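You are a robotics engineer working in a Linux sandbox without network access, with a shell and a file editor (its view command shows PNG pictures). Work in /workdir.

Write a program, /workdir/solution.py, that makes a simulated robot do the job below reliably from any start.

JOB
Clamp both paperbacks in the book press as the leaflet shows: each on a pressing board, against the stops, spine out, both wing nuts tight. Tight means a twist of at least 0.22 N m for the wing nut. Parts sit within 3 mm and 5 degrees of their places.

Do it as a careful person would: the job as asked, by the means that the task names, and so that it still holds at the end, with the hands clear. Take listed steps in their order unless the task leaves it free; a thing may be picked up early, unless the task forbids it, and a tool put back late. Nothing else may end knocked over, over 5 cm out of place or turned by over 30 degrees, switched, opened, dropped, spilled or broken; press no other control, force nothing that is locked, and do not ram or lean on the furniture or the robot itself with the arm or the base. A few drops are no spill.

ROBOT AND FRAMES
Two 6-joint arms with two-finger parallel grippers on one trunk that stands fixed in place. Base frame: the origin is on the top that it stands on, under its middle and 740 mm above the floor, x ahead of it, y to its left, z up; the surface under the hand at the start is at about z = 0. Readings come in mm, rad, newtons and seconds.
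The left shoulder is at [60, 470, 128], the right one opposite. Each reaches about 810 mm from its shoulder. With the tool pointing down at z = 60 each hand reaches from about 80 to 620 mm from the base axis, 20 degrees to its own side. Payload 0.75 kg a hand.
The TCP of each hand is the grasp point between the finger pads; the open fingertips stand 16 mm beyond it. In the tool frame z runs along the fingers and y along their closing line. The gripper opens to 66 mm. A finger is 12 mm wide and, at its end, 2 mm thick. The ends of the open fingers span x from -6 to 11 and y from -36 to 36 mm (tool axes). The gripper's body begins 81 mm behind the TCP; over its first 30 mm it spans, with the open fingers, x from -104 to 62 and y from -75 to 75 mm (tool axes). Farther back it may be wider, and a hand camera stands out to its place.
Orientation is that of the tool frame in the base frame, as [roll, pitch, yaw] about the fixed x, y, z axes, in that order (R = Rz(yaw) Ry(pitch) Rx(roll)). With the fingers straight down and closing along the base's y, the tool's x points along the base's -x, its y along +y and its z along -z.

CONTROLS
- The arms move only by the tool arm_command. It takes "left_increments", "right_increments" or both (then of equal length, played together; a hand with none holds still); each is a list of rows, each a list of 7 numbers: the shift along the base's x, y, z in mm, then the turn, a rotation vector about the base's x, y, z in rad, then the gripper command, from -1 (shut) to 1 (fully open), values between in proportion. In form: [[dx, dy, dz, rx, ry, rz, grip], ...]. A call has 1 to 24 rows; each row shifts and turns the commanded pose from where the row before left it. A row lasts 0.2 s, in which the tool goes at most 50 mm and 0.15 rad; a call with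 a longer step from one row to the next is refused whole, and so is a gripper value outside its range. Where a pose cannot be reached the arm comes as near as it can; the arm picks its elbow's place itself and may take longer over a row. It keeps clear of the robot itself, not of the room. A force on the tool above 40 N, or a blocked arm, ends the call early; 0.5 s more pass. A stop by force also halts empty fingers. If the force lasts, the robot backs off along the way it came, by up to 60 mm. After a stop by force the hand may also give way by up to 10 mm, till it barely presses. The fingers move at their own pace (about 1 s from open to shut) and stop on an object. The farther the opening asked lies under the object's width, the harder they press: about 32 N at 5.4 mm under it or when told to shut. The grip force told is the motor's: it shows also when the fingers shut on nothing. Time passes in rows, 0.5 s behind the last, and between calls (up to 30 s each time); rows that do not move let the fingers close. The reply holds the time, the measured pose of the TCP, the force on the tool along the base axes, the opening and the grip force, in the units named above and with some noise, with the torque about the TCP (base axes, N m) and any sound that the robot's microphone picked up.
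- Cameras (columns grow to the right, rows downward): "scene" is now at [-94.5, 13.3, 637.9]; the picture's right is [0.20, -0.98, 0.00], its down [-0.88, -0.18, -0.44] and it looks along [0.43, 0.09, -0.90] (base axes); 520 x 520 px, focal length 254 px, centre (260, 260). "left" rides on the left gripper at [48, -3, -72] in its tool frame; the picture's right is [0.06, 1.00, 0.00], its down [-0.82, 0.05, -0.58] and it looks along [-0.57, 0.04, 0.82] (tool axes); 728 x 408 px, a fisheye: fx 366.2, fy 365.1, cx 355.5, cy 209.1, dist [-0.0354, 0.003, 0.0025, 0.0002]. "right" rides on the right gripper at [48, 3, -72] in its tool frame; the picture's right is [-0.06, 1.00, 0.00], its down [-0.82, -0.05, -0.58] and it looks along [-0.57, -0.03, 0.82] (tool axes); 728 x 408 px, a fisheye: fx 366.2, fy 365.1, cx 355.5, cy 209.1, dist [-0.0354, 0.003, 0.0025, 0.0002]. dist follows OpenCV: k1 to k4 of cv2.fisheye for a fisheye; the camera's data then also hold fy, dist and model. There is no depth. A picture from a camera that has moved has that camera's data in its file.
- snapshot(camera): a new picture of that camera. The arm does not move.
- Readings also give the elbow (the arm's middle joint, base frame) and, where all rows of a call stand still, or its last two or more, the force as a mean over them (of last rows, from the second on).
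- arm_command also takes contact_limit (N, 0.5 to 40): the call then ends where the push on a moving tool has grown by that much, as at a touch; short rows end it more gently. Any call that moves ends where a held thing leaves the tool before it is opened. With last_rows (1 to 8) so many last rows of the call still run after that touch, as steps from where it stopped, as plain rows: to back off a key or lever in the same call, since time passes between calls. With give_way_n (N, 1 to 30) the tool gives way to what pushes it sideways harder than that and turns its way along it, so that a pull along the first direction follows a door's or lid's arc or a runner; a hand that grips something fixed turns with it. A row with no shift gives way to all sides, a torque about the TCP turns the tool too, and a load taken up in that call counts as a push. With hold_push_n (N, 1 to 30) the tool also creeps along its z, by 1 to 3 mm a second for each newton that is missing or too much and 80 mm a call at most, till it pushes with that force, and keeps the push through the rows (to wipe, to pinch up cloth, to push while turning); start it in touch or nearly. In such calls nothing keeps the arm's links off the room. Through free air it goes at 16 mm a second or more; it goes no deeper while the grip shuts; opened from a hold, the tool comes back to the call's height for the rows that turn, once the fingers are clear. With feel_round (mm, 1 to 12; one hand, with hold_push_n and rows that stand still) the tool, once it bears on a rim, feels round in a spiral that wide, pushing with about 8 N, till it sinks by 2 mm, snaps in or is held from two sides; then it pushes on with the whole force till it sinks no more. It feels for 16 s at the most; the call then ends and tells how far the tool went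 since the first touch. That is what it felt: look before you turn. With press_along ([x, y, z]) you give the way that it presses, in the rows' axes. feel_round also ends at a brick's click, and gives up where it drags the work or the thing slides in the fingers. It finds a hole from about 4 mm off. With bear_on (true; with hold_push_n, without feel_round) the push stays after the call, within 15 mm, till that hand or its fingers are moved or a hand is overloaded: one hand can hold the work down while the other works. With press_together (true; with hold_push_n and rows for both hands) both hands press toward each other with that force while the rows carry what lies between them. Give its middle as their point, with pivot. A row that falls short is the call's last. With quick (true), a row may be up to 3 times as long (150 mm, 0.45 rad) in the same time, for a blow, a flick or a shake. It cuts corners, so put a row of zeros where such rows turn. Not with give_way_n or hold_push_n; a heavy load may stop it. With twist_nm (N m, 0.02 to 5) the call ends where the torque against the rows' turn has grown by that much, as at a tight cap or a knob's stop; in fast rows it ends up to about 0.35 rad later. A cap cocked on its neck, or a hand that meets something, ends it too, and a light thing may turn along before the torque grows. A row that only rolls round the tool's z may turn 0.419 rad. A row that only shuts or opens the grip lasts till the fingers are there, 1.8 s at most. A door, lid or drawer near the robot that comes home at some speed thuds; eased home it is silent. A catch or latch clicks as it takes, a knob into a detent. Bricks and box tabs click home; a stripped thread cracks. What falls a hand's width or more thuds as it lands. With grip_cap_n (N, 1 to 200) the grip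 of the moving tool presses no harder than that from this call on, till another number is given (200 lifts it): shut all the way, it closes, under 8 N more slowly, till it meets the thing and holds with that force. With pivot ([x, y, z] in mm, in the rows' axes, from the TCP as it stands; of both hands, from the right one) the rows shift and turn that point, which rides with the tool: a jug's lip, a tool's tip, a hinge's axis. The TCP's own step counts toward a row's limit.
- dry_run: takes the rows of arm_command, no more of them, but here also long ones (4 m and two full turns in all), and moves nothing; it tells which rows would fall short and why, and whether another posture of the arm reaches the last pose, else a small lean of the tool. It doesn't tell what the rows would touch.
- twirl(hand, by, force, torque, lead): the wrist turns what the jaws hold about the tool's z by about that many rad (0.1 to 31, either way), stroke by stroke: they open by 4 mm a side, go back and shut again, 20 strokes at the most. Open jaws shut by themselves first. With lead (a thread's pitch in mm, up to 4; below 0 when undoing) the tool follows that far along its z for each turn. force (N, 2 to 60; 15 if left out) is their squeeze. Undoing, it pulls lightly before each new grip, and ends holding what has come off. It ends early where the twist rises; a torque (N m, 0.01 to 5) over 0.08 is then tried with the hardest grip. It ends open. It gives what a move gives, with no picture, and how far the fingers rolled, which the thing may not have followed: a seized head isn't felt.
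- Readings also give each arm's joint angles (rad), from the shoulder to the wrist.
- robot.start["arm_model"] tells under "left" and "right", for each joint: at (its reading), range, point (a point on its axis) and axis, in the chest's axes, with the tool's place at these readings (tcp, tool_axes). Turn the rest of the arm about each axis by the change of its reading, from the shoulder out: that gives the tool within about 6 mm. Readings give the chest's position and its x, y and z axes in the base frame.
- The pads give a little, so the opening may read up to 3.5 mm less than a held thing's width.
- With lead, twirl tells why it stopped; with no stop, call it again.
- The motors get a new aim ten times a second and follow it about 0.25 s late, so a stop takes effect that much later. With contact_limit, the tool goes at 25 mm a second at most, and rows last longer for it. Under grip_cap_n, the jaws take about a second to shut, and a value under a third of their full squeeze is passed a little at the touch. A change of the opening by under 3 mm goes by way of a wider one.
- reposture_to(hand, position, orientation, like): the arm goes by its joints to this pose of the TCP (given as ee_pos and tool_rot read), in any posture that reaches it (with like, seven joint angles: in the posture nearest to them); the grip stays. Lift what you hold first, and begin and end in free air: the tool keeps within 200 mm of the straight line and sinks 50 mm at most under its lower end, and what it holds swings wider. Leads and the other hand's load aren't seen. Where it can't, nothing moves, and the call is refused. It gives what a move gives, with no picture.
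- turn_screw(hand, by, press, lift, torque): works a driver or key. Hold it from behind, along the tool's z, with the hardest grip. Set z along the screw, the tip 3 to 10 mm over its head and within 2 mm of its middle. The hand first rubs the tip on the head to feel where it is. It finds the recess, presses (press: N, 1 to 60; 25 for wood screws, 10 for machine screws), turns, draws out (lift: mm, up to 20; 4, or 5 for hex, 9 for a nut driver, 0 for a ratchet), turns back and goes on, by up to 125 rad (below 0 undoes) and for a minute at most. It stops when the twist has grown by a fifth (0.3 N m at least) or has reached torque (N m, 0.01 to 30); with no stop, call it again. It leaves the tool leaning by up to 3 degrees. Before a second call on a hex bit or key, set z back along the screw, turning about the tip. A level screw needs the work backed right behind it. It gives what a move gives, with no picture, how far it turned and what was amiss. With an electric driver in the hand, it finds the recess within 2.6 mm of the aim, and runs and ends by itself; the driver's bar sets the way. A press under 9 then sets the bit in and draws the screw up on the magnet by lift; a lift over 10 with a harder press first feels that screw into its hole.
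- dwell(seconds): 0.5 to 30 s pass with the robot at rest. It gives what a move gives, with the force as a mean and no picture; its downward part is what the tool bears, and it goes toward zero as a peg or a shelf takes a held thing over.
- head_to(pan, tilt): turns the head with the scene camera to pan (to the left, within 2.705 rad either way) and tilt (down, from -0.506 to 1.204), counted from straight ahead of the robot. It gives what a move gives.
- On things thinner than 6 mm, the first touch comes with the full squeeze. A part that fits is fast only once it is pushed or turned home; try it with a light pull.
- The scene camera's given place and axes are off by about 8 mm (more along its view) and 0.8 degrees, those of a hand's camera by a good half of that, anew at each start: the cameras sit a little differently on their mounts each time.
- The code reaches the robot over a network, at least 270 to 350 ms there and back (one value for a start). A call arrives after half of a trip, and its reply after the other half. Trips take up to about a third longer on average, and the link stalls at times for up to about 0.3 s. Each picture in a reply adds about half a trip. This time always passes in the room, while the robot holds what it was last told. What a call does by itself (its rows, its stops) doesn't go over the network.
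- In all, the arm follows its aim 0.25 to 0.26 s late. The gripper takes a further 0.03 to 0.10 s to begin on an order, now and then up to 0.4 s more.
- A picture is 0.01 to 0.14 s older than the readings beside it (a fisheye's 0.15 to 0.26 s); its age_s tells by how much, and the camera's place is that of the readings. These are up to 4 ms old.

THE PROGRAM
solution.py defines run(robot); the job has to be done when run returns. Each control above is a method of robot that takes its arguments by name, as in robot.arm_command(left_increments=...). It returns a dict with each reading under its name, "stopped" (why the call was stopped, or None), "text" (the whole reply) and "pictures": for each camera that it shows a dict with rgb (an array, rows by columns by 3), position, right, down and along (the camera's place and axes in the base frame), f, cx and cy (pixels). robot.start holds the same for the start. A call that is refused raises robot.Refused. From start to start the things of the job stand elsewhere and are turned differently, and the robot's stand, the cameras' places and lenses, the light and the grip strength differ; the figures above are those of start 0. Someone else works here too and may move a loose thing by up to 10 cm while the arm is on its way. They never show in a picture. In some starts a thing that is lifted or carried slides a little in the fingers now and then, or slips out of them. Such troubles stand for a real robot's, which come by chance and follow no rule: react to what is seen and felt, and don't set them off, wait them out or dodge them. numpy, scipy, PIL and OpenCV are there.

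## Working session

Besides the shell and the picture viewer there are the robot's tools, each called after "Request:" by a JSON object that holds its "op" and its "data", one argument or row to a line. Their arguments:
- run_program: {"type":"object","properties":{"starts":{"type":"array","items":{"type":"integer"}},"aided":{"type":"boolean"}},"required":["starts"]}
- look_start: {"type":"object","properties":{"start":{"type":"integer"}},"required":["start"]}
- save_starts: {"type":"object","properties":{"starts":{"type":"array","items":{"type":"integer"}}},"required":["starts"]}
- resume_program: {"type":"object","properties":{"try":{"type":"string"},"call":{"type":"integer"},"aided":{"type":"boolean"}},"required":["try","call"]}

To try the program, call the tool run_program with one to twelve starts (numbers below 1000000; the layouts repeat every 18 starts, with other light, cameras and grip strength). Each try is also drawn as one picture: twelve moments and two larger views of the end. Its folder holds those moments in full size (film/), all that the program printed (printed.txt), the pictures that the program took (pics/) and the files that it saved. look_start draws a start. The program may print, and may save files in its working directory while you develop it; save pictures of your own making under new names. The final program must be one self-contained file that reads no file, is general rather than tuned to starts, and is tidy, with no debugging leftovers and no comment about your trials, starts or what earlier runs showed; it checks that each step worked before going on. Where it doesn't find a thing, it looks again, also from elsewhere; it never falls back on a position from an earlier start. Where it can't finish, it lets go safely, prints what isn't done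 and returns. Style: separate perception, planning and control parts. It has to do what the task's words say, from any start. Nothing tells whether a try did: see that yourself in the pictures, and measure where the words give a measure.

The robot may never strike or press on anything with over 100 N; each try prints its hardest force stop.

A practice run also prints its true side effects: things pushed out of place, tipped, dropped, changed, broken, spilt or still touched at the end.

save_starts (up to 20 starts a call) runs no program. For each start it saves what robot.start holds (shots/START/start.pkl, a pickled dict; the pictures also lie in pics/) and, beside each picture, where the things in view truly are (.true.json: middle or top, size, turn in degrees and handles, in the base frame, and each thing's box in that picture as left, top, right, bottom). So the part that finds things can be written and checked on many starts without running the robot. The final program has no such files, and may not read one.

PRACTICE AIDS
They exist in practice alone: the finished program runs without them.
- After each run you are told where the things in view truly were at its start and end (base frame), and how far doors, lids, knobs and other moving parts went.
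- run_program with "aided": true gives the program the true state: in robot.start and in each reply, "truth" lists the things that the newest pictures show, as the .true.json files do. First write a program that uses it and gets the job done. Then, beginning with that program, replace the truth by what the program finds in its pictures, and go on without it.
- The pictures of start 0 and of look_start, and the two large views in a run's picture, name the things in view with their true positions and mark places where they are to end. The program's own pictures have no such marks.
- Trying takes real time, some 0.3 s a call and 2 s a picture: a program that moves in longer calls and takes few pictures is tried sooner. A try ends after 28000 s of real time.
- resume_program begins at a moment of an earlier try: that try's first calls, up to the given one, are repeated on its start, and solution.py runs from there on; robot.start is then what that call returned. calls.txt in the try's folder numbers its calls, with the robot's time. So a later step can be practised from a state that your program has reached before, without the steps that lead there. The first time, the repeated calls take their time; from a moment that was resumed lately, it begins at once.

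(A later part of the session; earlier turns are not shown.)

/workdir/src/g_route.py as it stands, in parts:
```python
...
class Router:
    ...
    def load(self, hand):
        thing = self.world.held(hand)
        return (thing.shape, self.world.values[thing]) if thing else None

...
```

```bash
cd /workdir; cat src/f_drive.py src/h_hand.py src/j_skills.py
```

```text
# ============================================================================
# Control: one arm's motion
# ============================================================================

class Link:
    """The robot with its newest readings."""

    def __init__(self, robot):
        self.robot, self.readings = robot, dict(robot.start)

    def call(self, control, **arguments):
        reply = getattr(self.robot, control)(**arguments)
        self.readings.update(reply)
        return reply


class Drive:
    """Moves an arm's joint readings along paths, leading each joint by its friction and its load."""

    BAND = np.array([1.3, 12.5, 4.5, 0.8, 3.5, 2.8]) / 1000
    NOTCH = np.array([0.9, 1.0, 1.2, 1.8, 1.8, 1.8]) / 1000
    STIFFNESS = np.array([400, 380, 400, 150, 150, 60]) * 1000.0
    OPEN = 66.0

    def __init__(self, link, hand):
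        self.link, self.hand = link, hand
        self.arm = Kinematics(link.readings["arm_model"][hand], link.readings["chest position"])
        self.aim, self.sag, self.lead = self.joints, np.zeros(6), np.zeros(6)
        self.opening = self.OPEN

    def read(self, name):
        return np.array(self.link.readings[f"{self.hand}_{name}"])

    @property
    def joints(self):
        return self.read("joint angles")[self.arm.used]

    @property
    def gap(self):
        return float(self.read("finger_gap"))

    def anchor(self):
        """Makes the commanded pose a known one."""
        self.aim = self.joints
        pose = self.arm.tool(self.aim)
        self.link.call("reposture_to", hand=self.hand, position=pose[:3, 3].tolist(), like=self.read("joint angles").tolist(),
                       orientation=Rotation.from_matrix(pose[:3, :3]).as_euler("xyz").tolist())

    def send(self, steps, **options):
        """Plays rows of shifts and turns; returns why they were stopped, if they were."""
        grip = float(np.clip(2 * self.opening / self.OPEN - 1, -1, 1))
        rows = [[*map(float, step), grip] for step in steps]
        for first in range(0, len(rows), 24):
            reply = self.link.call("arm_command", **{f"{self.hand}_increments": rows[first:first + 24]}, **options)
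            if reply["stopped"]:
                self.aim, self.lead = self.joints, np.zeros(6)
                return reply["stopped"]
        return None

    def open_to(self, opening):
        if opening != self.opening:
            self.opening = opening
            self.send(np.zeros((1, 6)))

    def roll(self, angle, pace=0.4, **options):
        """Turns the last joint alone, clockwise as seen from behind the tool."""
        count, axis = int(abs(angle) / pace) + 1, self.arm.tool(self.aim)[:3, 2]
        self.aim = self.aim - angle * np.eye(6)[5]
        return self.send([np.r_[0 * Z, axis * angle / count]] * count + [np.zeros(6)] * 2, **options)

    @property
    def twist(self):
        """The torque that the last joint gives, clockwise as seen from behind the tool."""
        return float(-self.read("torque") @ self.arm.tool(self.joints)[:3, 2])

    def follow(self, path, touching=False, push=(0, 0, 0), rest=1, **options):
        """Passes through these joint readings, one to a row, while a push of the tool (N) builds up.

        In touch with something, a lag isn't taken for sag.
        """
        start = previous = self.joints
        pose, steps, plain = self.arm.tool(self.aim), [], self.aim - self.lead
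        side = np.clip((plain - start - self.sag) / self.BAND, -1, 1)
        needed = np.abs(np.array(path) - start).max(0) > self.NOTCH
        lead = np.r_[push, np.cross(pose[:3, 3], push)] @ self.arm.screws(start) / self.STIFFNESS
        for joints, fresh in zip(path, np.minimum(np.arange(1, len(path) + 1) / min(len(path), 4), 1)):
            side = np.clip(side + 2 * (joints - previous) / self.NOTCH, -1, 1)
            self.aim = np.where(needed, joints + self.sag + side * self.BAND, plain) + fresh * lead + (1 - fresh) * self.lead
            previous, before, pose = joints, pose, self.arm.tool(self.aim)
            step = np.concatenate([pose[:3, 3] - before[:3, 3], rotation_of(pose @ inverse(before))])
            parts = int(max(np.linalg.norm(step[:3]) / 49, np.linalg.norm(step[3:]) / 0.149)) + 1
            steps += [step / parts] * parts
        self.lead = lead
        stopped = self.send(steps + [np.zeros(6)] * rest, **options)
        if not touching and not stopped:
            lag = self.aim - self.joints
            slid = np.abs(self.joints - start) > 3 * self.NOTCH
            self.sag = np.where(slid, lag - side * self.BAND, np.clip(self.sag, lag - self.BAND, lag + self.BAND))
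        return stopped


class Trouble(Exception):
    """A step didn't work out."""


class Hand:
    """Moves a tool to true poses."""

    def __init__(self, name, world, router):
        self.name, self.world, self.router, self.drive = name, world, router, world.drives[name]

    @property
    def pose(self):
        return self.world.tool(self.name)

    @property
    def home(self):
        shoulder = self.drive.arm.shoulder
        return pointing((shoulder[0] + 210, 1.06 * shoulder[1], 300), Y, -Z)

    def paced(self, leg, pace):
        """A leg as rows of at most so many mm, that begin and end softly."""
        tools = [self.drive.arm.tool(joints) for joints in leg]
        gaps = np.array([separation(a, b) for a, b in zip(tools, tools[1:])])
        efforts = np.maximum.reduce([gaps[:, 0], 280 * gaps[:, 1], 260 * np.abs(np.diff(leg, axis=0)).max(1)])
        along = np.append(0, np.cumsum(efforts + 1e-9))
        count = int(np.ceil(along[-1] / pace)) + 2 * (along[-1] > 12)
        speeds = np.minimum(np.minimum(np.arange(count), np.arange(count)[::-1]) + 1, 3)
        marks = along[-1] * np.cumsum(speeds) / speeds.sum()
        return list(np.column_stack([np.interp(marks, along, column) for column in np.transpose(leg)]))

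    def holding_at(self, pose):
        """The tool pose that brings the held thing to this pose."""
        return pose @ inverse(self.world.values[self.world.held(self.name)])

    def go(self, path, **options):
        stopped = self.drive.follow(path, **options)
        if stopped:
            raise Trouble(f"the {self.name} hand was stopped: {stopped}")

    def travel(self, goal):
        """Goes to a pose in free air, or as near as the arm reaches, round what is in the way."""
        legs = self.router.route(self.name, self.router.drawn_in(self.name, goal))
        if legs is None:
            raise Trouble(f"the {self.name} hand has no free way")
        self.go([row for leg in legs for row in self.paced(leg, 24.0 if self.world.held(self.name) else 34.0)], rest=2)

    def park(self):
        if separation(self.pose, self.home)[0] > 40:
            self.travel(self.home)

    def glide(self, *goals, pace=12.0, **options):
        """Goes along straight lines."""
        poses = [self.pose, *goals]
        path = np.vstack([self.router.line(self.name, a, b) for a, b in zip(poses, poses[1:])])
        if np.abs(np.diff(path, axis=0)).max() > 0.3:
            raise Trouble(f"the {self.name} arm can't follow the line")
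        self.go(self.paced(path, pace), **options)

    def trace(self, poses, **options):
        """Passes through tool poses, one to a row, in touch with something."""
        self.go(self.world.joints_for(self.name, poses)[0], touching=True, **options)

    def settle(self, goal, within=0.8, tries=4, lever=100.0):
        """Goes to a pose and corrects till it is off by no more than this sideways."""
        for _ in range(tries):
            off = goal[:3, 3] - self.pose[:3, 3]
            if max(np.hypot(*off[:2]), abs(off[2]) / 1.5, lever * separation(goal, self.pose)[1]) < within:
                break
            self.glide(goal, pace=8.0)

    def withdraw(self, distance):
        self.glide(self.router.drawn_in(self.name, self.pose @ shift(-distance * Z)))

    def lift(self, height, **options):
        self.glide(self.router.drawn_in(self.name, shift(height * Z) @ self.pose), **options)


# ============================================================================
# Control: finding, taking and setting down things
# ============================================================================

def require(condition, complaint):
    if not condition:
        raise Trouble(complaint)


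class Handler:
    """Knows the things on the table and gets any of them into a hand that can put it in its place."""

    def __init__(self, robot):
        self.link = Link(robot)
        self.world = World({hand: Drive(self.link, hand) for hand in HANDS})
        self.eyes, self.router = Eyes(self.link, self.world), Router(self.world)
        self.planner = Planner(self.world, self.router)
        self.hands = {hand: Hand(hand, self.world, self.router) for hand in HANDS}
        self.press, self.leaflet = Thing("press", press_shape(), [shift(0, 0, 0)]), Thing("leaflet", leaflet_shape())
        self.boards, self.nuts = [make_board(), make_board()], [make_nut(), make_nut()]
        self.books, self.platen = [make_book("green"), make_book("pink")], make_platen()
        self.kinds = [[self.press], self.boards, self.books[:1], self.books[1:], [self.platen], self.nuts]
        self.grasps = {}

    def use(self, name):
        """Gives a hand the room to work in."""
        self.hands[HANDS[name == "left"]].park()
        return self.hands[name]

    def park(self):
        for hand in self.hands.values():
            hand.park()

    def scan(self, pan=0.0, tilt=1.0):
        """Brings all loose things up to date from a scene picture, with the hands out of the way."""
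        world = self.world
        self.park()
        self.link.call("head_to", pan=pan, tilt=tilt)
        picture = self.eyes.picture("scene")
        for kind in self.kinds:
            for thing in kind:
                loose = thing in world.values and thing not in world.carrier
                if loose and not self.eyes.see(picture, thing) and thing is not self.press:
                    world.forget(thing)
            self.eyes.find(picture, kind)
        leaflet = find_leaflet(picture, world.camera("scene", picture))
        if leaflet is not None:
            world.place(self.leaflet, leaflet, 10, 3)
        return picture

    def search(self, thing):
        """Looks round with the head, then with the hands, till the thing is known."""
        for pan, tilt in ((0.0, 1.0), (0.5, 1.0), (-0.5, 1.0), (0.0, 1.2)):
            if thing not in self.world.values:
                self.scan(pan, tilt)
        for x, y in itertools.product((400, 200, 560), (-280, -80, 120, 340)):
            if thing not in self.world.values and self.view(HANDS[y < 0], np.array([x, y, 0]), 330):
                self.eyes.find(self.eyes.picture(HANDS[y < 0]), next(kind for kind in self.kinds if thing in kind))
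        require(thing in self.world.values, f"the {thing.name} isn't to be seen")

    def view(self, name, point, distance, unlike=()):
        """Aims a hand's camera at a point, if it can."""
        tool = self.planner.viewpoint(name, point, distance, unlike)
        if tool is not None:
            hand = self.use(name)
            hand.drive.open_to(Drive.OPEN)
            hand.travel(tool)
        return tool is not None

    def calibrate(self):
        """Finds each arm's and camera's errors by looking at the press from several sides."""
        world, press = self.world, self.press
        for name in HANDS:
            self.hands[name].drive.anchor()
            self.eyes.check_fingers(name)
        self.search(press)
        world.place(press, levelled(world.pose(press), 0), (30, 30, 0.4), (0.15, 0.15, 5))
        for name in HANDS:
            views, seen = [], 0
            for thing in [press, self.platen, *self.boards, press] * 2:
                while seen < 4 and thing in world.values:
                    if not self.view(name, carry(world.pose(thing), thing.shape.bounds.mean(0)), 290, views):
                        break
                    views.append(world.tool(name))
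                    if not self.eyes.look(name, thing):
                        break
                    seen += 1
            require(seen, f"the {name} hand's camera sees nothing that it knows")

    def fetch(self, thing, targets, grasps=None):
        """Takes a thing so that a hand can bring it to one of the targets; returns the hand and that target."""
        world, grasps = self.world, grasps or thing.grasps
        for _ in range(8):
            self.search(thing)
            leg = self.planner.next_leg(thing, targets(), grasps)
            if leg is None:
                bare = self.eyes.bare_table(self.scan())
                self.search(thing)
                leg = self.planner.next_leg(thing, targets(), grasps, self.handover_places(thing, bare))
            require(leg, f"no hand can bring the {thing.name} to its place")
            hand = self.use(leg.hand)
            if world.holder(thing) or self.take(hand, thing, leg.grasp):
                if leg.final:
                    return hand, leg.stop.poses[0]
                self.set_down(hand, leg.stop.poses[0])
        raise Trouble(f"the {thing.name} doesn't stay where it was")

    def handover_places(self, thing, bare):
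        places = self.planner.free_places(thing, bare)
        if thing in self.nuts and self.world.carrier.get(self.platen) is self.press:
            handle = self.world.pose(self.platen)
            places += [stop_at(handle @ flat(x, 0, HANDLE_TOP, yaw), 2 * Planner.REGRASP, 24)
                       for x in (-35, 0, 35) for yaw in np.arange(0, 360, 15) * DEG]
        return places

    def take(self, hand, thing, grasp):
        """Grasps and lifts a thing; gives up if it is found far from where the grasp was planned."""
        world, planned = self.world, self.world.pose(thing)
        hand.drive.open_to(grasp.opening)
        for back in (110, 45):
            hand.travel(world.pose(thing) @ grasp.pose @ shift(-back * Z))
            if not self.eyes.look(hand.name, thing):
                world.forget(thing)
                return False
            distance, angle = separation(planned, world.pose(thing))
            if distance > 35 or angle > 0.35:
                return False
        hand.settle(world.pose(thing) @ grasp.pose @ shift(-24 * Z), 2.0, 2)
        require(self.eyes.look(hand.name, thing), f"the {thing.name} is out of sight")
        hand.settle(world.pose(thing) @ grasp.pose, 1.2, 3)
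        hand.drive.open_to(0)
        require(abs(hand.drive.gap - grasp.width + 1) < 3.5, f"the fingers missed the {thing.name}")
        in_tool = inverse(hand.pose) @ world.pose(thing)
        in_tool = shift(-carry(in_tool, grasp.pose[:3, 3])[1] * Y) @ in_tool
        world.place(thing, in_tool, 1.5, 2.0, hand.name)
        self.grasps[hand.name] = grasp
        hand.lift(40, pace=8.0)
        self.check_hold(hand)
        return True

    def check_hold(self, hand, *others, besides=()):
        """Makes sure that a hand still has its thing, and sees how it lies in the fingers."""
        thing = self.world.held(hand.name)
        require(hand.drive.gap > self.grasps[hand.name].width - 5, f"the {thing.name} slipped out")
        return self.eyes.look(hand.name, thing, *others, besides=besides)

    def set_down(self, hand, pose):
        """Stands the held thing on what is below this pose."""
        hand.travel(hand.holding_at(shift(40 * Z) @ pose))
        self.check_hold(hand)
        hand.settle(hand.holding_at(shift(8 * Z) @ pose), 1.5, 3)
        hand.glide(hand.holding_at(shift(-1.5 * Z) @ pose), pace=3.0, touching=True)
        thing = self.let_go(hand)
        self.world.place(thing, shift(*(self.world.pose(thing) - pose)[:2, 3], 0) @ pose, (2, 2, 0.7), (0.7, 0.7, 3))
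        hand.withdraw(40)
        if not self.eyes.look(hand.name, thing):
            self.world.forget(thing)

    def let_go(self, hand):
        thing = self.world.held(hand.name)
        self.world.place(thing, self.world.pose(thing), 3, 3)
        hand.drive.open_to(self.grasps[hand.name].opening)
        return thing
```

```bash
cd /workdir; cat src/k_job.py dev/dbg.py dev/x7.py dev/y4.py dev/ed.py
```

```text
# ============================================================================
# The job
# ============================================================================

class Job(Handler):
    """The leaflet's steps."""

    def in_press(self, thing):
        return inverse(self.world.pose(self.press)) @ self.world.pose(thing)

    def on_press(self, hand, pose):
        """The tool pose that brings the held thing to a pose in the press's frame."""
        return hand.holding_at(self.world.pose(self.press) @ pose)

    def stow(self, thing, pose=None):
        """Takes a thing to lie in the press from now on."""
        self.world.place(thing, self.in_press(thing) if pose is None else pose, (1.5, 1.5, 1), 1, self.press)

    @property
    def stack(self):
        """The press and what lies in it."""
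        return [self.press] + [thing for thing, carrier in self.world.carrier.items() if carrier is self.press]

    def hole_levels(self, plate):
        return carry(self.in_press(plate), [-STUD_X * X, STUD_X * X])[:, 2]

    def fit_plate(self, plate, height):
        """Threads a board or the platen on both studs and lowers it to this height."""
        hand, seat = self.fetch(plate, lambda: plate_stops(self.world.pose(self.press), height))
        yaw = np.pi * round(yaw_of(inverse(self.world.pose(self.press)) @ seat) / np.pi)

        def goal(level, x=0.0, y=0.0, twist=0.0):
            return self.on_press(hand, flat(x, y, level, yaw + twist))

        def rub(level, centre, size, force):
            hand.trace([goal(level, *point) for point in centre + wiggle(size)], push=-force * Z)
            self.check_hold(hand, besides=self.stack)
            state(hand, goal(level), 'rub %.0f' % level); log('holes', self.hole_levels(plate), tw(self.in_press(plate)), centre)
            return self.hole_levels(plate).max()

        self.eyes.look("scene", self.press)
        for aside in (-75, 75):
            if self.planner.choose([(0, hand.name, [goal(STUD_TOP + 25, 0, aside)])], [plate], margin=10.0)[0]:
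                hand.travel(goal(STUD_TOP + 25, 0, aside))
                self.check_hold(hand, besides=self.stack)
        hand.travel(goal(STUD_TOP + 14))
        self.check_hold(hand, besides=self.stack)
        for guess in guesses():
            hand.settle(goal(STUD_TOP + 2.5, *guess), 0.6)
            reached = rub(STUD_TOP - 1, guess, 1.4, 7.0)
            if STUD_TOP - 5 < reached < STUD_TOP - 1:
                reached = rub(STUD_TOP - 5, guess, 1.4, 7.0)
            if reached < STUD_TOP - 5:
                break
        require(reached < STUD_TOP - 5, f"the {plate.name} doesn't go on the studs")
        stuck = 0
        while reached > height + 2.0 and hand.pose[2, 3] - FINGERTIP > BED + 1.0:
            require(stuck < 8, f"the {plate.name} sticks on the studs")
            level = max(reached - 30, THREAD_END if reached > THREAD_END - 2 else 0, height)
            if not stuck and reached > level + 3.5:
                hand.glide(goal(level), pace=4.0, touching=True, push=-2 * Z)
                self.check_hold(hand, besides=self.stack)
                state(hand, goal(level), 'lower %.0f' % level); log('holes', self.hole_levels(plate), tw(self.in_press(plate)))
            else:
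                rub(max(reached - 2, height), np.zeros(3), min(1.4 + 0.4 * stuck, 2.8), 7.0 + stuck)
            before, reached = reached, self.hole_levels(plate).max()
            stuck = stuck + 1 if reached > before - 2.5 else 0
        hand.glide(goal(reached), touching=True)
        self.let_go(hand)
        self.stow(plate, flat(0, 0, height, yaw))
        hand.lift(STUD_TOP + 35 - hand.pose[2, 3] + FINGERTIP)
        require(self.eyes.look(hand.name, plate, besides=self.stack[:-1]), f"the {plate.name} is out of sight")
        log('seated', tw(self.in_press(plate)))
        require(np.abs(self.hole_levels(plate) - height).max() < 2.5, f"the {plate.name} doesn't lie flat")

    def lay_book(self, book, height):
        """Stands a book on its fore edge on the board and lets the spine down on the lower finger."""
        hand, pose = self.fetch(book, lambda: book_stops(self.world.pose(self.press), book, height))
        tilt = angle_between(pose[:3, 2], Z)
        tilted = book_tilted(book, height, tilt)
        hand.travel(self.on_press(hand, shift(35 * Z) @ tilted @ shift(-70 * Y)))
        self.eyes.look("scene", self.press, besides=[book])
        self.check_hold(hand, besides=self.stack)
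        hand.settle(self.on_press(hand, shift(18 * Z) @ tilted @ shift(-25 * Y)), 2.0, 2)
        self.check_hold(hand, besides=self.stack)
        hand.settle(self.on_press(hand, shift(6 * Z) @ tilted), 0.8)
        self.check_hold(hand, besides=self.stack)
        hand.settle(self.on_press(hand, shift(4 * Z) @ tilted), 0.6)
        hand.glide(self.on_press(hand, tilted), pace=1.5, touching=True, push=-3 * Z)
        state(hand, self.on_press(hand, tilted), 'stood'); log('book', tw(inverse(tilted) @ self.in_press(book)))
        start, closed, press = hand.pose, hand.drive.gap, self.world.pose(self.press)
        edge = np.array([0, -BOOK_WIDTH / 2, book.shape.bounds[0, 2]])
        self.world.forget(book)
        self.stow(book, book_tilted(book, height, 0))
        hand.drive.open_to(Drive.OPEN)
        spread_by = (Drive.OPEN - closed) / 2
        support = carry(press @ tilted, edge - spread_by * Z)
        arc = np.linspace(tilt - np.arctan2(spread_by, BOOK_WIDTH), -3 / BOOK_WIDTH, 6)
        poses = [shift(carry(press @ book_tilted(book, height, angle), edge) - support) @ start for angle in arc]
        hand.glide(*poses, pace=4.0)
        hand.settle(poses[-1], 1.5, 2)
        state(hand, poses[-1], 'lowered')
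        hand.glide(shift(-30 * press[:3, 1]) @ poses[-1], pace=6.0)
        hand.withdraw(50)
        self.world.doubt(book, self.world.upright(book, (3, 4, 0), (0, 0, 3)))
        self.eyes.look(hand.name, book, besides=[self.press])
        log('laid', tw(inverse(book_seat(book, height)) @ self.in_press(book)))

    def misfit(self, book, height):
        """A book's offsets from its seat along and across the press, and its turn."""
        return to_twist(inverse(book_seat(book, height)) @ self.in_press(book))[[0, 1, 5]]

    def push_book(self, book, height, side):
        """Pushes a book's spine till the fore edge is stopped, or an end till it lies in the middle."""
        world, seat = self.world, book_seat(book, height)
        x, y, yaw = self.misfit(book, height)
        ended = seat @ (shift(0, y, 0) if side else shift(x, 0, 0))
        short = (side * x if side else -y) + 33 * abs(yaw) + 7
        name, tools = self.planner.choose(pushes(world.pose(self.press) @ ended @ book_face(side), short), [book])
        if not name:
            return False
        hand, tool = self.use(name), inverse(world.pose(self.press) @ ended @ book_face(side)) @ tools[1]

        def goal(ahead, up=0.0):
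            return world.pose(self.press) @ ended @ book_face(side) @ shift(0, ahead, up) @ tool

        hand.drive.open_to(Drive.OPEN)
        hand.travel(goal(-short - 15, 55))
        require(self.eyes.look(name, self.press, besides=self.stack[1:]), "the press is out of sight")
        hand.settle(goal(-short), 1.2, 3)
        if side:
            hand.glide(goal(-1.5), pace=1.5)
            hand.glide(goal(0), pace=1.0)
        else:
            hand.glide(goal(1.0), pace=2.5, touching=True)
        state(hand, goal(0), 'pushed %d' % side); log('tip', tw(inverse(goal(0)) @ hand.pose), tw(inverse(world.pose(self.press)) @ goal(0)))
        hand.glide(goal(-12), goal(-25, 55))
        self.stow(book, ended)
        world.doubt(book, world.upright(book, (2, 2, 0), (0, 0, 2)))
        require(self.eyes.look(name, book, besides=[self.press]), f"the {book.name} is out of sight")
        log('after push', self.misfit(book, height) / (1, 1, DEG))
        return True

    def seat_book(self, book, height):
        """Brings a book that lies on its board against the stops and to the middle."""
        for _ in range(4):
            require(self.push_book(book, height, 0), f"no hand reaches the spine of the {book.name}")
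            x, y, yaw = self.misfit(book, height)
            if abs(x) > 1.6 and self.push_book(book, height, np.sign(x)):
                continue
            if abs(x) < 3 and y > -4.5 and abs(yaw) < 2 * DEG:
                return
        raise Trouble(f"the {book.name} doesn't come to its place")


import time,pickle
np.set_printoptions(suppress=True,precision=1,linewidth=190)
_log=open('log.txt','w');_t0=time.time();_S={}
def log(*a):
    print('[%3d]'%_S.get('n',0),*a,file=_log);_log.flush()
def tw(T): return to_twist(T)*[1,1,1,1/DEG,1/DEG,1/DEG]
_call=Link.call
def _c(self,control,**k):
    r=_call(self,control,**k);_S['n']=_S.get('n',0)+1;_S['link']=self
    if r.get('stopped'): log('STOPPED',control,r['stopped'])
    for w in('thud','click','crack','sound'):
        if w in r.get('text',''): log('SOUND',[l for l in r['text'].split('\n') if w in l]);break
    if r.get('truth'): _S.setdefault('truth',{}).update({n:[t for t in r['truth'] if t['name']==n] for n in{t['name'] for t in r['truth']}})
    return r
Link.call=_c
def truth(name):
    return [(t['centre'],t['yaw'],t['tilt']) for t in _S.get('truth',{}).get(name,[])]
_pic=Eyes.picture
def _p(self,name,**k):
    p=_pic(self,name,**k);p.n=_S['n'];p.k=_S['k']=_S.get('k',0)+1;p.over=p.data['rgb'][:,:,::-1].copy();return p
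Eyes.picture=_p
def _draw(p,shape,T,col,screens=()):
    s=Sighting(p,shape,T,screens)
    for x in s.pixels[s.clear]: cv2.circle(p.over,tuple((x*8).round().astype(int)),6,col,-1,cv2.LINE_AA,3)
    cv2.imwrite('ov_%04d_%s.jpg'%(p.n,p.name),p.over[::-1,::-1] if p.name!='scene' else p.over,[1,88])
_match=match
def match(picture,shape,expected,cov,screens=()):
    f=_match(picture,shape,expected,cov,screens)
    if _S.get('record'):
        with open('matches.pkl','ab') as o: pickle.dump(dict(n=picture.n,k=picture.k,name=picture.name,clear=np.packbits(picture.clear>0),white=_S['job'].eyes.white[picture.name],what=_S.get('what'),colour=shape.colour,expected=expected,cov=cov,screens=[(a.boxes,b) for a,b in screens],pose=f.pose,share=f.share,count=f.count,contrast=f.contrast),o)
    _S.setdefault('fits',[]).append(f);return f
_see=Eyes.see
def _s(self,p,thing,**k):
    _S['what']=thing.name;w=self.world;rel=w.relation(p.name,p,thing);P0=w.pose(thing);_S['fits']=[];sc=self.screens(p,[thing]);cov=w.covariance.copy()
    f=_see(self,p,thing,**k);g=f or _S['fits'][0]
    c2=w.covariance;w.covariance=cov;chi=w.weigh(g,rel)[2];w.covariance=c2
    _draw(p,thing.shape,g.pose,(0,0,255) if f else (255,0,255),sc)
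    _S['what']=None;P=w.pose(thing);mid=shift(thing.shape.bounds.mean(0))
    log(' see',p.name,thing.name,'OK' if f else 'FAIL',' '.join('(%d %.2f %.2f)'%(x.count,x.share,x.contrast) for x in _S['fits']),'chi %.0f'%chi,'d',tw(inverse(rel[0]@mid)@g.pose@mid),'at',(P@mid)[:3,3],'yaw %.1f'%(yaw_of(P)/DEG),'up',P[:3,2]/DEG,('held %s'%tw(_S['job'].grasps[w.holder(thing)].pose@w.values[thing]) if w.holder(thing) else ''))
    return f
Eyes.see=_s
def state(h,goal=None,tag=''):
    d=h.drive;P=h.pose
    log(tag,h.name,'at',P[:3,3],('err %s %s'%(P[:3,3]-goal[:3,3],rotation_of(P@inverse(goal))/DEG) if goal is not None else ''),'F',d.read('contact_force'),'T',np.array2string(d.read('torque'),precision=2),'gap',d.gap,d.read('grasp_force'))
def calib(w):
    for h in HANDS: log(h,'off',w.values[h,'offsets']/DEG,'sd',np.sqrt(np.diag(w.covariance)[w.slots[h,'offsets']])/DEG,'mount',tw(inverse(MOUNTS[h])@w.values[h,'mount']),'slack',tw(w.values[h,'slack']))
    log('scene',tw(w.values['scene']))

_leg=Planner.next_leg
def _l(self,thing,targets,grasps,between=()):
    t=time.process_time();r=_leg(self,thing,targets,grasps,between)
    log('PLAN',thing.name,'places',len(between),'%.1fs'%(time.process_time()-t),r and (r.hand,'grasp',[i for i,g in enumerate(thing.grasps) if g is r.grasp],'final' if r.final else 'via',tw(r.stop.poses[0])))
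    return r
Planner.next_leg=_l
def everything(j): return [j.press,j.leaflet]+j.boards+j.books+[j.platen]+j.nuts
def save(j,tag):
    E=everything(j);k=lambda x:E.index(x) if isinstance(x,Thing) else x;w=j.world
    d=dict(values={k(a):v for a,v in w.values.items()},slots={k(a):v for a,v in w.slots.items()},cov=w.covariance,carrier={k(a):k(b) for a,b in w.carrier.items()},last=w.last,
      drives={h:(x.aim,x.sag,x.opening,x.lead) for h,x in w.drives.items()},readings={a:v for a,v in j.link.readings.items() if a!='truth'},white=j.eyes.white,grasps={h:tuple(g) for h,g in j.grasps.items()},n=_S['n'],extra=_S.get('extra'))
    pickle.dump(d,open('%s.pkl'%tag,'wb'));log('SAVED',tag,'call',_S['n'])
def load(robot,path):
    d=pickle.load(open(path,'rb'))
    class R:
        start={**d['readings'],**{k:v for k,v in robot.start.items() if k!='pictures'},'pictures':pickle.load(open('/workdir/shots/0/start.pkl','rb'))['pictures']}
        def __getattr__(s,n): return getattr(robot,n)
    j=Job(R());E=everything(j);k=lambda x:E[x] if isinstance(x,int) else x;w=j.world
    w.values={k(a):v for a,v in d['values'].items()};w.slots={k(a):v for a,v in d['slots'].items()};w.covariance=d['cov'];w.carrier={k(a):k(b) for a,b in d['carrier'].items()};w.last=d['last']
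    for h,x in w.drives.items():
        x.aim,x.sag,x.opening,x.lead=d['drives'][h];log(h,'joint diff',(x.joints-np.array(d['readings'][h+'_joint angles'])[x.arm.used])*1000)
    j.eyes.white=d['white'];j.grasps={h:Grasp(*g) for h,g in d['grasps'].items()};_S['n']=d['n'];_S['job']=j;_S['extra']=d.get('extra')
    return j

_follow=Drive.follow
def _fo(self,path,touching=False,**k):
    q0=self.joints;r=_follow(self,path,touching,**k)
    if _S.get('record'):
        with open('drive.pkl','ab') as o: pickle.dump(dict(n=_S['n'],hand=self.hand,q0=q0,goal=np.array(path[-1]),before=np.array(path[max(-2,-len(path))]),q=self.joints,aim=self.aim,sag=self.sag,touching=touching,F=self.read('contact_force'),T=self.read('torque'),tool=self.arm.tool(self.joints),screws=self.arm.screws(self.joints),held=getattr(_S['job'].world.held(self.hand),'name',None)),o)
    return r
Drive.follow=_fo
import traceback
def run(robot):
    j=_S['job']=Job(robot)
    _S['record']=type(robot).__name__!='Mock'
    try:
        j.calibrate();calib(j.world);save(j,'cal');level=BED
        for i in range(2):
            j.fit_plate(j.boards[i],level);level+=BOARD_THICK;save(j,'board%d'%i)
            j.lay_book(j.books[i],level);j.seat_book(j.books[i],level);level+=2*j.books[i].shape.bounds[1,2];save(j,'book%d'%i)
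        j.fit_plate(j.platen,level);save(j,'platen');calib(j.world)
    except Exception:
        log(traceback.format_exc());print(traceback.format_exc()[-400:])
import traceback
def longest_sweep(j,hand,tools):
    joints,spare=j.world.joints_for(hand,np.array(tools));ok=j.router.allows(hand,joints,spare)&np.isfinite(j.planner.strain(hand,np.array(tools)))
    n=len(tools);best=(0,0)
    for a in range(n):
        k=0
        while k<n and ok[(a+k)%n] and (k==0 or np.abs(joints[(a+k)%n]-joints[(a+k-1)%n]).max()<0.6): k+=1
        best=max(best,(k,a))
    return best
def start_nut(j,nut,side,turn_held=True):
    w=j.world
    hand,seat=j.fetch(nut,lambda:nut_stops(w.pose(j.press),side),nut.grasps[:6])
    yaws=-np.arange(36)*10*DEG
    k,a=longest_sweep(j,hand.name,[j.on_press(hand,on_stud(side,STUD_TOP,y)) for y in yaws]);yaw=yaws[a]-.1;span=min((k-2)*10*DEG,4)
    log('sweep',k,a)
    goal=lambda level,a=0,x=0,y=0:j.on_press(hand,shift(x,y,0)@on_stud(side,level,yaw+a))
    def rep(t):
        j.check_hold(hand,besides=[j.press,j.platen]);state(hand,None,t);log('   nut',tw(j.in_press(nut)),'j6 %.2f'%hand.drive.joints[5])
    hand.travel(goal(STUD_TOP+40));rep('high')
    hand.settle(goal(STUD_TOP+12),1.0);rep('low')
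    hand.settle(goal(STUD_TOP+3),0.6)
    hand.trace([goal(STUD_TOP-3,0,*p[:2]) for p in wiggle(1.0)],push=-5*Z);rep('rubbed')
    if turn_held:
        hand.trace([goal(THREAD_START,-a) for a in np.linspace(0,span,int(span/.14)+2)[1:]],push=-3*Z);rep('turned')
    hand.glide(hand.pose,touching=True)
    pose=j.in_press(nut);j.let_go(hand);j.stow(nut,pose);hand.withdraw(25)
    j.eyes.look(hand.name,nut,besides=[j.press,j.platen]);log('   nut',tw(j.in_press(nut)))
class Turner:
    def __init__(s,j,nut,side,lean=None):
        s.j,s.nut,s.side=j,nut,side;w=j.world
        sh={h:d.arm.shoulder for h,d in w.drives.items()}
        o=[(c+np.sort(j.planner.strain(h,np.array(t)))[-2],h,l) for (c,h,t),l in zip(nut_turns(w.pose(nut),sh),list(np.arange(0,31,3)*DEG)*2)]
        _,name,s.lean=min(o);s.lean=lean or s.lean;s.hand=j.use(name);s.sh=sh[name];log('turner',name,s.lean/DEG)
        s.hand.drive.open_to(24.);s.hand.travel(s.entry()@shift(-25*Z))
    def entry(s):
        T=between_wings(s.j.world.pose(s.nut),s.sh,s.lean);c=[T,T@turn(np.pi*Z)]
        return min(c,key=lambda T:abs(s.j.world.joints_for(s.hand.name,T)[0][5]-1.38))
    def enter(s):
        j,h=s.j,s.hand;d=h.drive
        d.roll(d.joints[5]-j.world.joints_for(h.name,s.entry())[0][5])
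        j.eyes.look(h.name,s.nut,besides=[j.press,j.platen]);log('   nut',tw(j.in_press(s.nut)),'gap %.2f'%((inverse(j.world.pose(j.platen))@j.world.pose(s.nut))[2,3]-16))
        h.settle(s.entry(),1.5,3);s.j6=d.joints[5];s.rep('in')
    def rep(s,t):
        d=s.hand.drive;log(t,'off',tw(inverse(s.j.world.pose(s.j.press)@on_stud(s.side,s.j.in_press(s.nut)[2,3]))@s.hand.pose@shift(16*Z))[:3],'rolled %.1f'%((s.j6-d.joints[5])/DEG),'lag %.1f'%((d.aim-d.joints)[5]*1000),'twist %.3f'%d.twist,'F',d.read('contact_force'),'gap',d.gap,d.read('grasp_force'))
    def leave(s):
        j,h=s.j,s.hand;w=j.world;a=max(s.j6-h.drive.joints[5]-52*DEG,0)
        w.values[s.nut]=w.values[s.nut]@flat(0,0,-a/2/np.pi*PITCH,-a);w.doubt(s.nut,w.upright(s.nut,(0.1,0.1,.2),(0.5,0.5,8)))
        h.drive.roll(-.5);h.glide(between_wings(w.pose(s.nut),s.sh,s.lean)@turn(-.4*Z)@shift(-23*Z) if 0 else h.pose@shift(-24*Z))
    def stroke(s,pace=.25):
        s.enter();d=s.hand.drive
        st=d.roll(min(d.joints[5]+2.9,232*DEG),pace,twist_nm=0.12);s.rep('pushed %s'%bool(st));s.leave();return st
def run(robot):
    j=load(robot,'/workdir/runs/017_start7/platen.pkl');w=j.world
    try:
        for nut,side in zip(j.nuts,(1,-1)):
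            start_nut(j,nut,side,side==1);save(j,'started%d'%side)
            t=Turner(j,nut,side,None if side==1 else 20*DEG)
            for k in range(12):
                if j.in_press(nut)[2,3]<122.9: break
                t.stroke()
            save(j,'down%d'%side)
    except Exception:
        log(traceback.format_exc());print(traceback.format_exc()[-400:])
def sub(path,*pairs):
    s=open(path).read()
    for a,b in zip(pairs[::2],pairs[1::2]):
        assert s.count(a)==1,(path,a,s.count(a));s=s.replace(a,b)
    open(path,'w').write(s)
def between(path,a,b,new):
    s=open(path).read();i=s.index(a);j=s.index(b,i) if b else len(s);open(path,'w').write(s[:i]+new+s[j:])
```

View /workdir/start0/pics/000_scene.png

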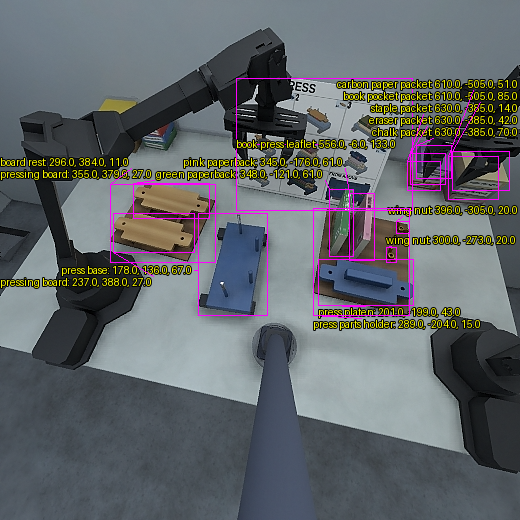

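```bash
cd /workdir; ls runs/021_start7 | head -30; ls runs/021_start7/film; ls shots; ls shots/7 shots/7/pics; cat shots/7/pics/*scene*.true.json | head -c 5000
```

```text
calls.txt
down1.pkl
film
film.png
log.txt
ov_0303_right.jpg
ov_0305_right.jpg
ov_0307_right.jpg
ov_0311_right.jpg
ov_0314_right.jpg
ov_0316_right.jpg
ov_0322_right.jpg
ov_0324_right.jpg
ov_0328_right.jpg
ov_0334_left.jpg
ov_0342_left.jpg
ov_0349_left.jpg
ov_0357_left.jpg
ov_0363_left.jpg
ov_0370_left.jpg
ov_0378_left.jpg
ov_0386_left.jpg
ov_0393_left.jpg
ov_0401_right.jpg
ov_0403_right.jpg
ov_0405_right.jpg
ov_0407_right.jpg
ov_0410_right.jpg
pics
printed.txt
00_764s.png
01_807s.png
02_807s.png
03_850s.png
04_850s.png
05_898s.png
06_898s.png
07_948s.png
08_948s.png
09_1000s.png
10_1000s.png
11_1040s.png
0
1
10
11
12
13
14
15
16
17
2
3
4
5
6
7
8
9
shots/7:
pics
start.pkl

shots/7/pics:
000_left.json
000_left.png
000_left.true.json
000_right.json
000_right.png
000_right.true.json
000_scene.json
000_scene.png
000_scene.true.json
{"time_s": 0.0, "things": [{"name": "press base", "centre": [238.0, 77.0, 67.0], "size": [240.0, 140.0, 134.0], "yaw": -21.0, "tilt": 0, "foot_top_z": [0.0, 134.0], "box": [241, 245, 319, 328]}, {"name": "pressing board", "centre": [277.0, 488.0, 27.0], "size": [232.0, 88.0, 9.0], "yaw": -127.0, "tilt": 0, "foot_top_z": [22.0, 31.0], "box": [155, 221, 194, 268]}, {"name": "green paperback", "centre": [410.0, -85.0, 61.0], "size": [20.0, 105.0, 148.0], "yaw": -90.0, "tilt": 90, "foot_top_z": [8.0, 113.0], "box": [333, 222, 353, 276]}, {"name": "pressing board", "centre": [371.0, 416.0, 27.0], "size": [232.0, 88.0, 9.0], "yaw": -127.0, "tilt": 0, "foot_top_z": [22.0, 31.0], "box": [185, 209, 224, 252]}, {"name": "pink paperback", "centre": [410.0, -140.0, 61.0], "size": [17.0, 105.0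, 148.0], "yaw": -90.0, "tilt": 90, "foot_top_z": [8.0, 113.0], "box": [350, 226, 370, 280]}, {"name": "press platen", "centre": [267.0, -170.0, 43.0], "size": [232.0, 88.0, 42.0], "yaw": -90.0, "tilt": 0, "foot_top_z": [22.0, 64.0], "box": [323, 278, 406, 320]}, {"name": "wing nut", "centre": [373.0, -268.0, 20.0], "size": [43.0, 17.0, 24.0], "yaw": 86.0, "tilt": 0, "foot_top_z": [8.0, 32.0], "box": [389, 275, 404, 283]}, {"name": "wing nut", "centre": [418.0, -261.0, 20.0], "size": [43.0, 17.0, 24.0], "yaw": -51.0, "tilt": 0, "foot_top_z": [8.0, 32.0], "box": [388, 264, 400, 272]}, {"name": "press parts holder", "centre": [355.0, -170.0, 15.0], "size": [240.0, 280.0, 30.0], "yaw": -90.0, "tilt": 0, "foot_top_z": [0.0, 30.0], "box": [318, 238, 402, 330]}, {"name": "book press leaflet", "centre": [600.0, 180.0, 133.0], "size": [420.0, 193.0, 265.0], "yaw": -89.0, "tilt": 0, "foot_top_z": [0.0, 265.0], "box": [225, 129, 354, 235]}, {"name": "board rest", "centre": [324.0, 452.0, 11.0], "size": [240.0, 220.0, 22.0], "yaw": -127.0, "tilt": 0, "foot_top_z": [0.0, 22.0], "box": [152, 209, 232, 277]}]}
```

```bash
cd /workdir; cat dev/mont.py; python dev/mont.py /tmp/m.png 2 1 0 runs/021_start7/ov_0303_right.jpg runs/021_start7/ov_0401_right.jpg runs/021_start7/ov_0405_right.jpg runs/021_start7/ov_0410_right.jpg; tail -22 runs/021_start7/log.txt | cut -c1-220; for i in $(seq 0 17); do python - <<E
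import json
t=json.load(open('shots/$i/pics/000_scene.true.json'))['things']
import numpy as np
h=[x for x in t if x['name']=='press parts holder'][0]
c,s=np.cos(np.radians(h['yaw'])),np.sin(np.radians(h['yaw']))
o=''
for x in t:
    if x['name'] in('green paperback','pink paperback','press platen','wing nut'):
        d=np.array(x['centre'])-h['centre'];o+=' %s(%d,%d,%d|%d)'%(x['name'][:5],c*d[0]+s*d[1],-s*d[0]+c*d[1],x['centre'][2],(x['yaw']-h['yaw']+180)%360-180)
print($i,h['size'],o)
E
done
```

```text
import sys,glob
from PIL import Image,ImageDraw
# usage: mont.py out cols scale rot files...
out,cols,sc,rot=sys.argv[1],int(sys.argv[2]),float(sys.argv[3]),int(sys.argv[4])
fs=sys.argv[5:]
ims=[]
for f in fs:
    im=Image.open(f).convert('RGB')
    if rot and im.size[0]!=im.size[1]: im=im.rotate(rot)
    im=im.resize((int(im.size[0]*sc),int(im.size[1]*sc)),Image.LANCZOS)
    ImageDraw.Draw(im).text((3,3),f.split('/')[-1],fill=(255,255,0))
    ims.append(im)
W=max(i.size[0] for i in ims);H=max(i.size[1] for i in ims)
M=Image.new('RGB',(W*cols,H*((len(ims)+cols-1)//cols)))
for k,i in enumerate(ims): M.paste(i,(W*(k%cols),H*(k//cols)))
M.save(out)
  File "solution.py", line 1931, in run
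    start_nut(j,nut,side,side==1);save(j,'started%d'%side)
    ~~~~~~~~~^^^^^^^^^^^^^^^^^^^^
  File "solution.py", line 1887, in start_nut
    hand,seat=j.fetch(nut,lambda:nut_stops(w.pose(j.press),side),nut.grasps[:6])
              ~~~~~~~^^^^^^^^^^^^^^^^^^^^^^^^^^^^^^^^^^^^^^^^^^^^^^^^^^^^^^^^^^^
  File "solution.py", line 1578, in fetch
    if world.holder(thing) or self.take(hand, thing, leg.grasp):
                              ~~~~~~~~~^^^^^^^^^^^^^^^^^^^^^^^^
  File "solution.py", line 1606, in take
    hand.settle(world.pose(thing) @ grasp.pose, 1.2, 3)
    ~~~~~~~~~~~^^^^^^^^^^^^^^^^^^^^^^^^^^^^^^^^^^^^^^^^
  File "solution.py", line 1468, in settle
    self.glide(goal, pace=8.0)
    ~~~~~~~~~~^^^^^^^^^^^^^^^^
  File "solution.py", line 1456, in glide
    self.go(self.paced(path, pace), **options)
    ~~~~~~~^^^^^^^^^^^^^^^^^^^^^^^^^^^^^^^^^^^
  File "solution.py", line 1437, in go
    raise Trouble(f"the {self.name} hand was stopped: {stopped}")
<run_path>.Trouble: the right hand was stopped: stopped in row 4 (right hand): the force on the tool passed its limit at 40 N (the readings are from after the stop); the commanded pose is now the measured one

0 [240.0, 280.0, 30.0]  green(-85,54,61|0) pink (-30,54,61|0) press(0,-88,43|0) wing (68,14,20|104) wing (95,112,20|-40)
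1 [240.0, 280.0, 30.0]  green(-85,55,61|0) pink (-29,55,61|0) press(0,-88,43|0) wing (79,16,20|150) wing (69,104,20|-62)
2 [240.0, 280.0, 30.0]  green(-84,55,61|-1) pink (-29,55,61|-1) press(25,-178,26|-174) wing (30,38,20|167) wing (39,133,20|-47)
3 [240.0, 280.0, 30.0]  green(-84,54,61|0) pink (-29,54,61|0) press(0,-88,43|0) wing (97,3,20|-176) wing (42,232,12|81)
4 [240.0, 280.0, 30.0]  green(-84,54,61|0) pink (-29,54,61|0) press(0,-88,43|0) wing (57,-12,20|152) wing (34,266,12|-92)
5 [240.0, 280.0, 30.0]  green(-85,55,61|0) pink (-29,55,61|0) press(0,-88,43|0) wing (103,14,20|123) wing (84,192,12|15)
6 [240.0, 280.0, 30.0]  green(-85,56,61|0) pink (-29,55,61|0) press(0,-88,43|0) wing (60,14,20|0) wing (44,78,20|90)
7 [240.0, 280.0, 30.0]  green(-85,55,61|0) pink (-29,55,61|0) press(0,-88,43|0) wing (98,17,20|176) wing (91,62,20|39)
8 [240.0, 280.0, 30.0]  green(-85,55,61|0) pink (-29,55,61|0) press(0,-88,43|0) wing (87,0,20|109) wing (82,119,20|54)
9 [240.0, 280.0, 30.0]  green(-85,54,61|0) pink (-29,54,61|0) press(-25,-183,26|-11) wing (103,30,20|-134) wing (64,139,20|34)
10 [240.0, 280.0, 30.0]  green(-85,55,61|0) pink (-29,55,61|0) press(0,-88,43|0) wing (90,-11,20|-23) wing (101,129,20|-126)
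11 [240.0, 280.0, 30.0]  green(-85,55,61|0) pink (-29,55,61|0) press(150,55,26|-90) wing (50,-9,20|100) wing (64,170,7|-14)
12 [240.0, 280.0, 30.0]  green(-85,54,61|0) pink (-29,55,61|0) press(-6,-210,21|13) wing (89,31,20|-24) wing (92,132,20|-56)
13 [240.0, 280.0, 30.0]  green(-85,55,61|0) pink (-29,55,61|0) press(0,-88,43|0) wing (31,13,20|-15) wing (49,164,7|156)
14 [240.0, 280.0, 30.0]  green(-83,55,61|0) pink (-28,55,61|0) press(0,-88,43|0) wing (60,15,20|0) wing (31,123,20|-1)
15 [240.0, 280.0, 30.0]  green(-85,55,61|0) pink (-29,55,61|0) press(0,-88,43|0) wing (34,0,20|158) wing (28,122,20|125)
16 [240.0, 280.0, 30.0]  green(-85,55,61|0) pink (-29,55,61|0) press(0,-88,43|0) wing (37,-2,20|-126) wing (71,119,20|36)
17 [240.0, 280.0, 30.0]  green(-85,55,61|0) pink (-29,55,61|0) press(0,-88,43|0) wing (60,14,20|0) wing (49,129,20|-46)
```

View /tmp/m.png

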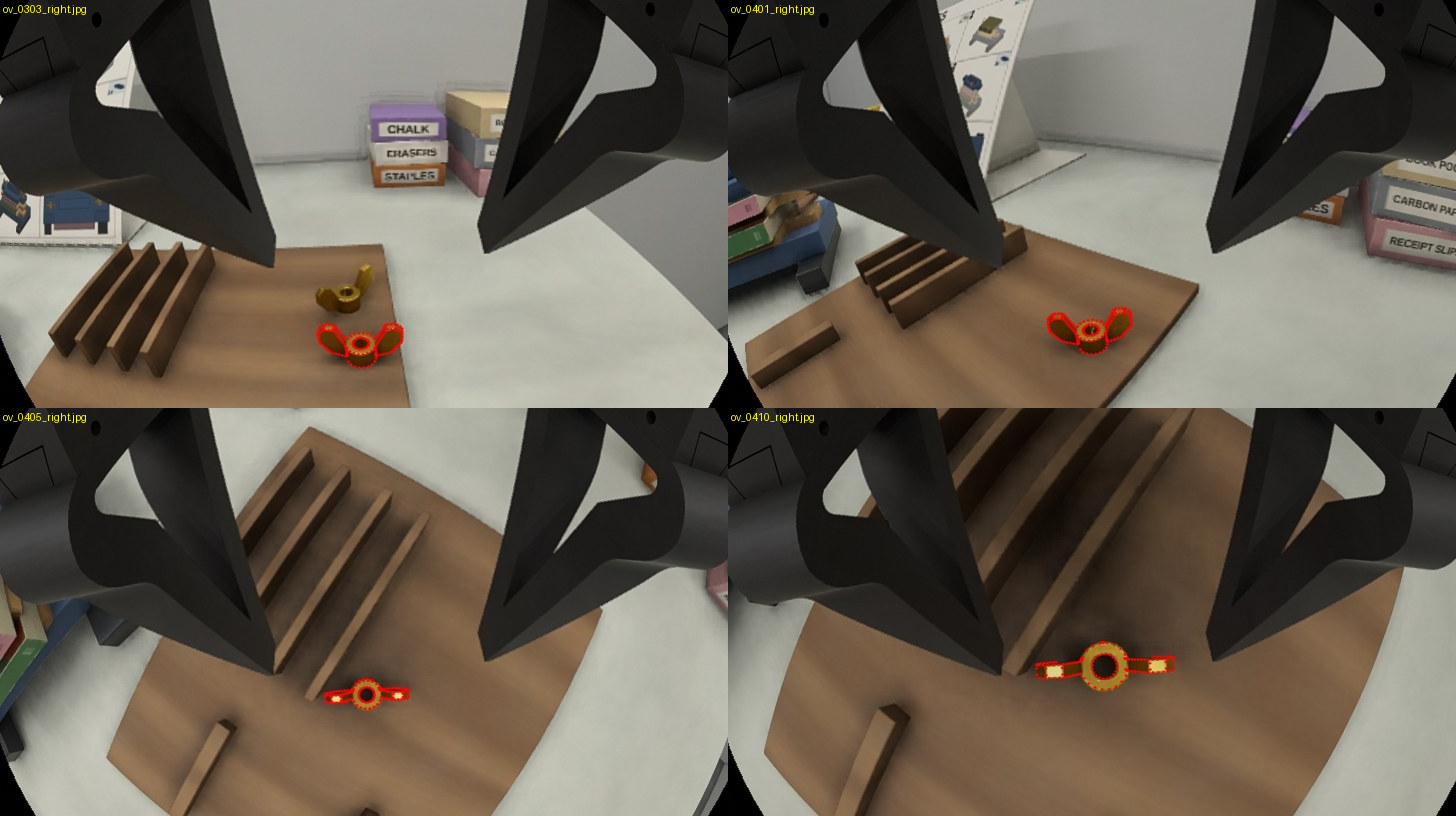

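```bash
cd /workdir; ls runs/021_start7/pics | head -60 | tr '\n' ' '; cat dev/setup.py dev/rd.py; cat dev/col.py | head -30
```

```text
345_left.json 345_left.png 349_right.json 349_right.png 351_right.json 351_right.png 353_right.json 353_right.png 357_right.json 357_right.png 360_right.json 360_right.png 363_right.json 363_right.png 369_right.json 369_right.png 371_right.json 371_right.png 375_right.json 375_right.png 382_left.json 382_left.png 390_left.json 390_left.png 397_left.json 397_left.png 406_left.json 406_left.png 412_left.json 412_left.png 419_left.json 419_left.png 428_left.json 428_left.png 436_left.json 436_left.png 443_left.json 443_left.png 452_right.json 452_right.png 454_right.json 454_right.png 456_right.json 456_right.png 458_right.json 458_right.png 461_right.json 461_right.png STANDING=turn(-np.pi/2*X)
def setup(robot):
    link=Link(robot);drives={h:Drive(link,h) for h in HANDS};w=World(drives);eyes=Eyes(link,w);router=Router(w)
    H={h:Hand(h,w,router) for h in HANDS}
    for h in HANDS:
        log('fingers',eyes.check_fingers(h));H[h].travel(H[h].home)
    link.call('head_to',pan=0,tilt=1.0)
    T=dict(press=[Thing('press',press_shape(),[shift(0,0,0)])],boards=[Thing('board',eared_shape('board',9),[shift(0,0,20)]) for _ in range(2)],
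      green=[Thing('green',book_shape('green'),[shift(0,0,59)@STANDING])],pink=[Thing('pink',book_shape('pink'),[shift(0,0,59)@STANDING])],
      platen=[Thing('platen',platen_shape(),[shift(0,0,14)])],nuts=[Thing('nut',nut_shape(),[shift(0,0,5)]) for _ in range(2)])
    pic=eyes.picture('scene')
    for k,v in T.items():
        f=eyes.find(pic,v);log(k,[(w.pose(t)[:3,3],round(yaw_of(w.pose(t))/DEG)) for t in f])
    p=T['press'][0];P=w.pose(p)
    w.lay(p,levelled(P,0),(30,30,.5),(.15,.15,5));eyes.see(pic,p)
    return link,w,eyes,router,H,T
def viewpose(point,dist,azim,lean):
    # camera looks at the point; the tool leans
    R=turn(azim*Z)@turn(lean*Y)@pointing(0*Z,Y,-Z)
    return shift(point)@R@shift(-carry(MOUNTS['left'],(0,-0*dist,dist))*[1,0,1]-[0.12*dist,0,0])
import pickle,numpy as np
np.set_printoptions(suppress=True,precision=2,linewidth=200)
def rd(p):
    f=open(p,'rb');o=[]
    while True:
        try:o.append(pickle.load(f))
        except EOFError:return o
exec(open('/workdir/dev/v1.py').read())
U=[];C=[]
for s in range(18):
    for cam in('left','right','scene'):
        p=loadp(f'shots/{s}/pics/000_{cam}');c=p.colours[p.clear>0];g=cv2.Laplacian(cv2.GaussianBlur(p.image,(0,0),1),-1);m=(np.abs(g).max(2)<3)[p.clear>0]
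        U.append(c[m][::3]);C.append(p.image[p.clear>0][m][::3])
for r in glob.glob('runs/010_start*'):
    for cam in('left','right'):
        fs=sorted(glob.glob(r+f'/pics/*{cam}.png'));w=table_colour(cv2.imread(fs[0])[:,:,::-1])
        for f in fs[2:6]:
            p=loadp(f[:-4],w);U.append(p.colours[p.clear>0][::8]);C.append(p.image[p.clear>0][::8])
U=np.vstack(U);C=np.vstack(C);ims=[]
for lo,hi in((-0.6,1),(-1.4,-.6),(-2.6,-1.4)):
    m=(U[:,2]>lo)&(U[:,2]<hi);x=np.clip(((U[m,0]+1.2)*200).astype(int),0,479);y=np.clip(((1.0-U[m,1])*200).astype(int),0,599)
    n=np.zeros((600,480));S=np.zeros((600,480,3));np.add.at(n,(y,x),1);np.add.at(S,(y,x),C[m])
    im=S/np.maximum(n,1)[...,None];im=im/np.maximum(im.max(2,keepdims=True),1)*np.clip(np.log1p(n)/3,0,1)[...,None]*255
    im=np.uint8(im[:,:,::-1]).copy()
    for k in range(-10,11,2):
        cv2.line(im,(240+20*k,195),(240+20*k,205),(255,255,255));cv2.putText(im,'%.1f'%(k/10),(228+20*k,10),0,.3,(255,255,255))
    for k in range(-20,11,2):
        cv2.line(im,(235,200-20*k),(245,200-20*k),(255,255,255));cv2.putText(im,'%.1f'%(k/10),(0,203-20*k),0,.3,(255,255,255))
    ims.append(im)
sheet(ims,3)
```

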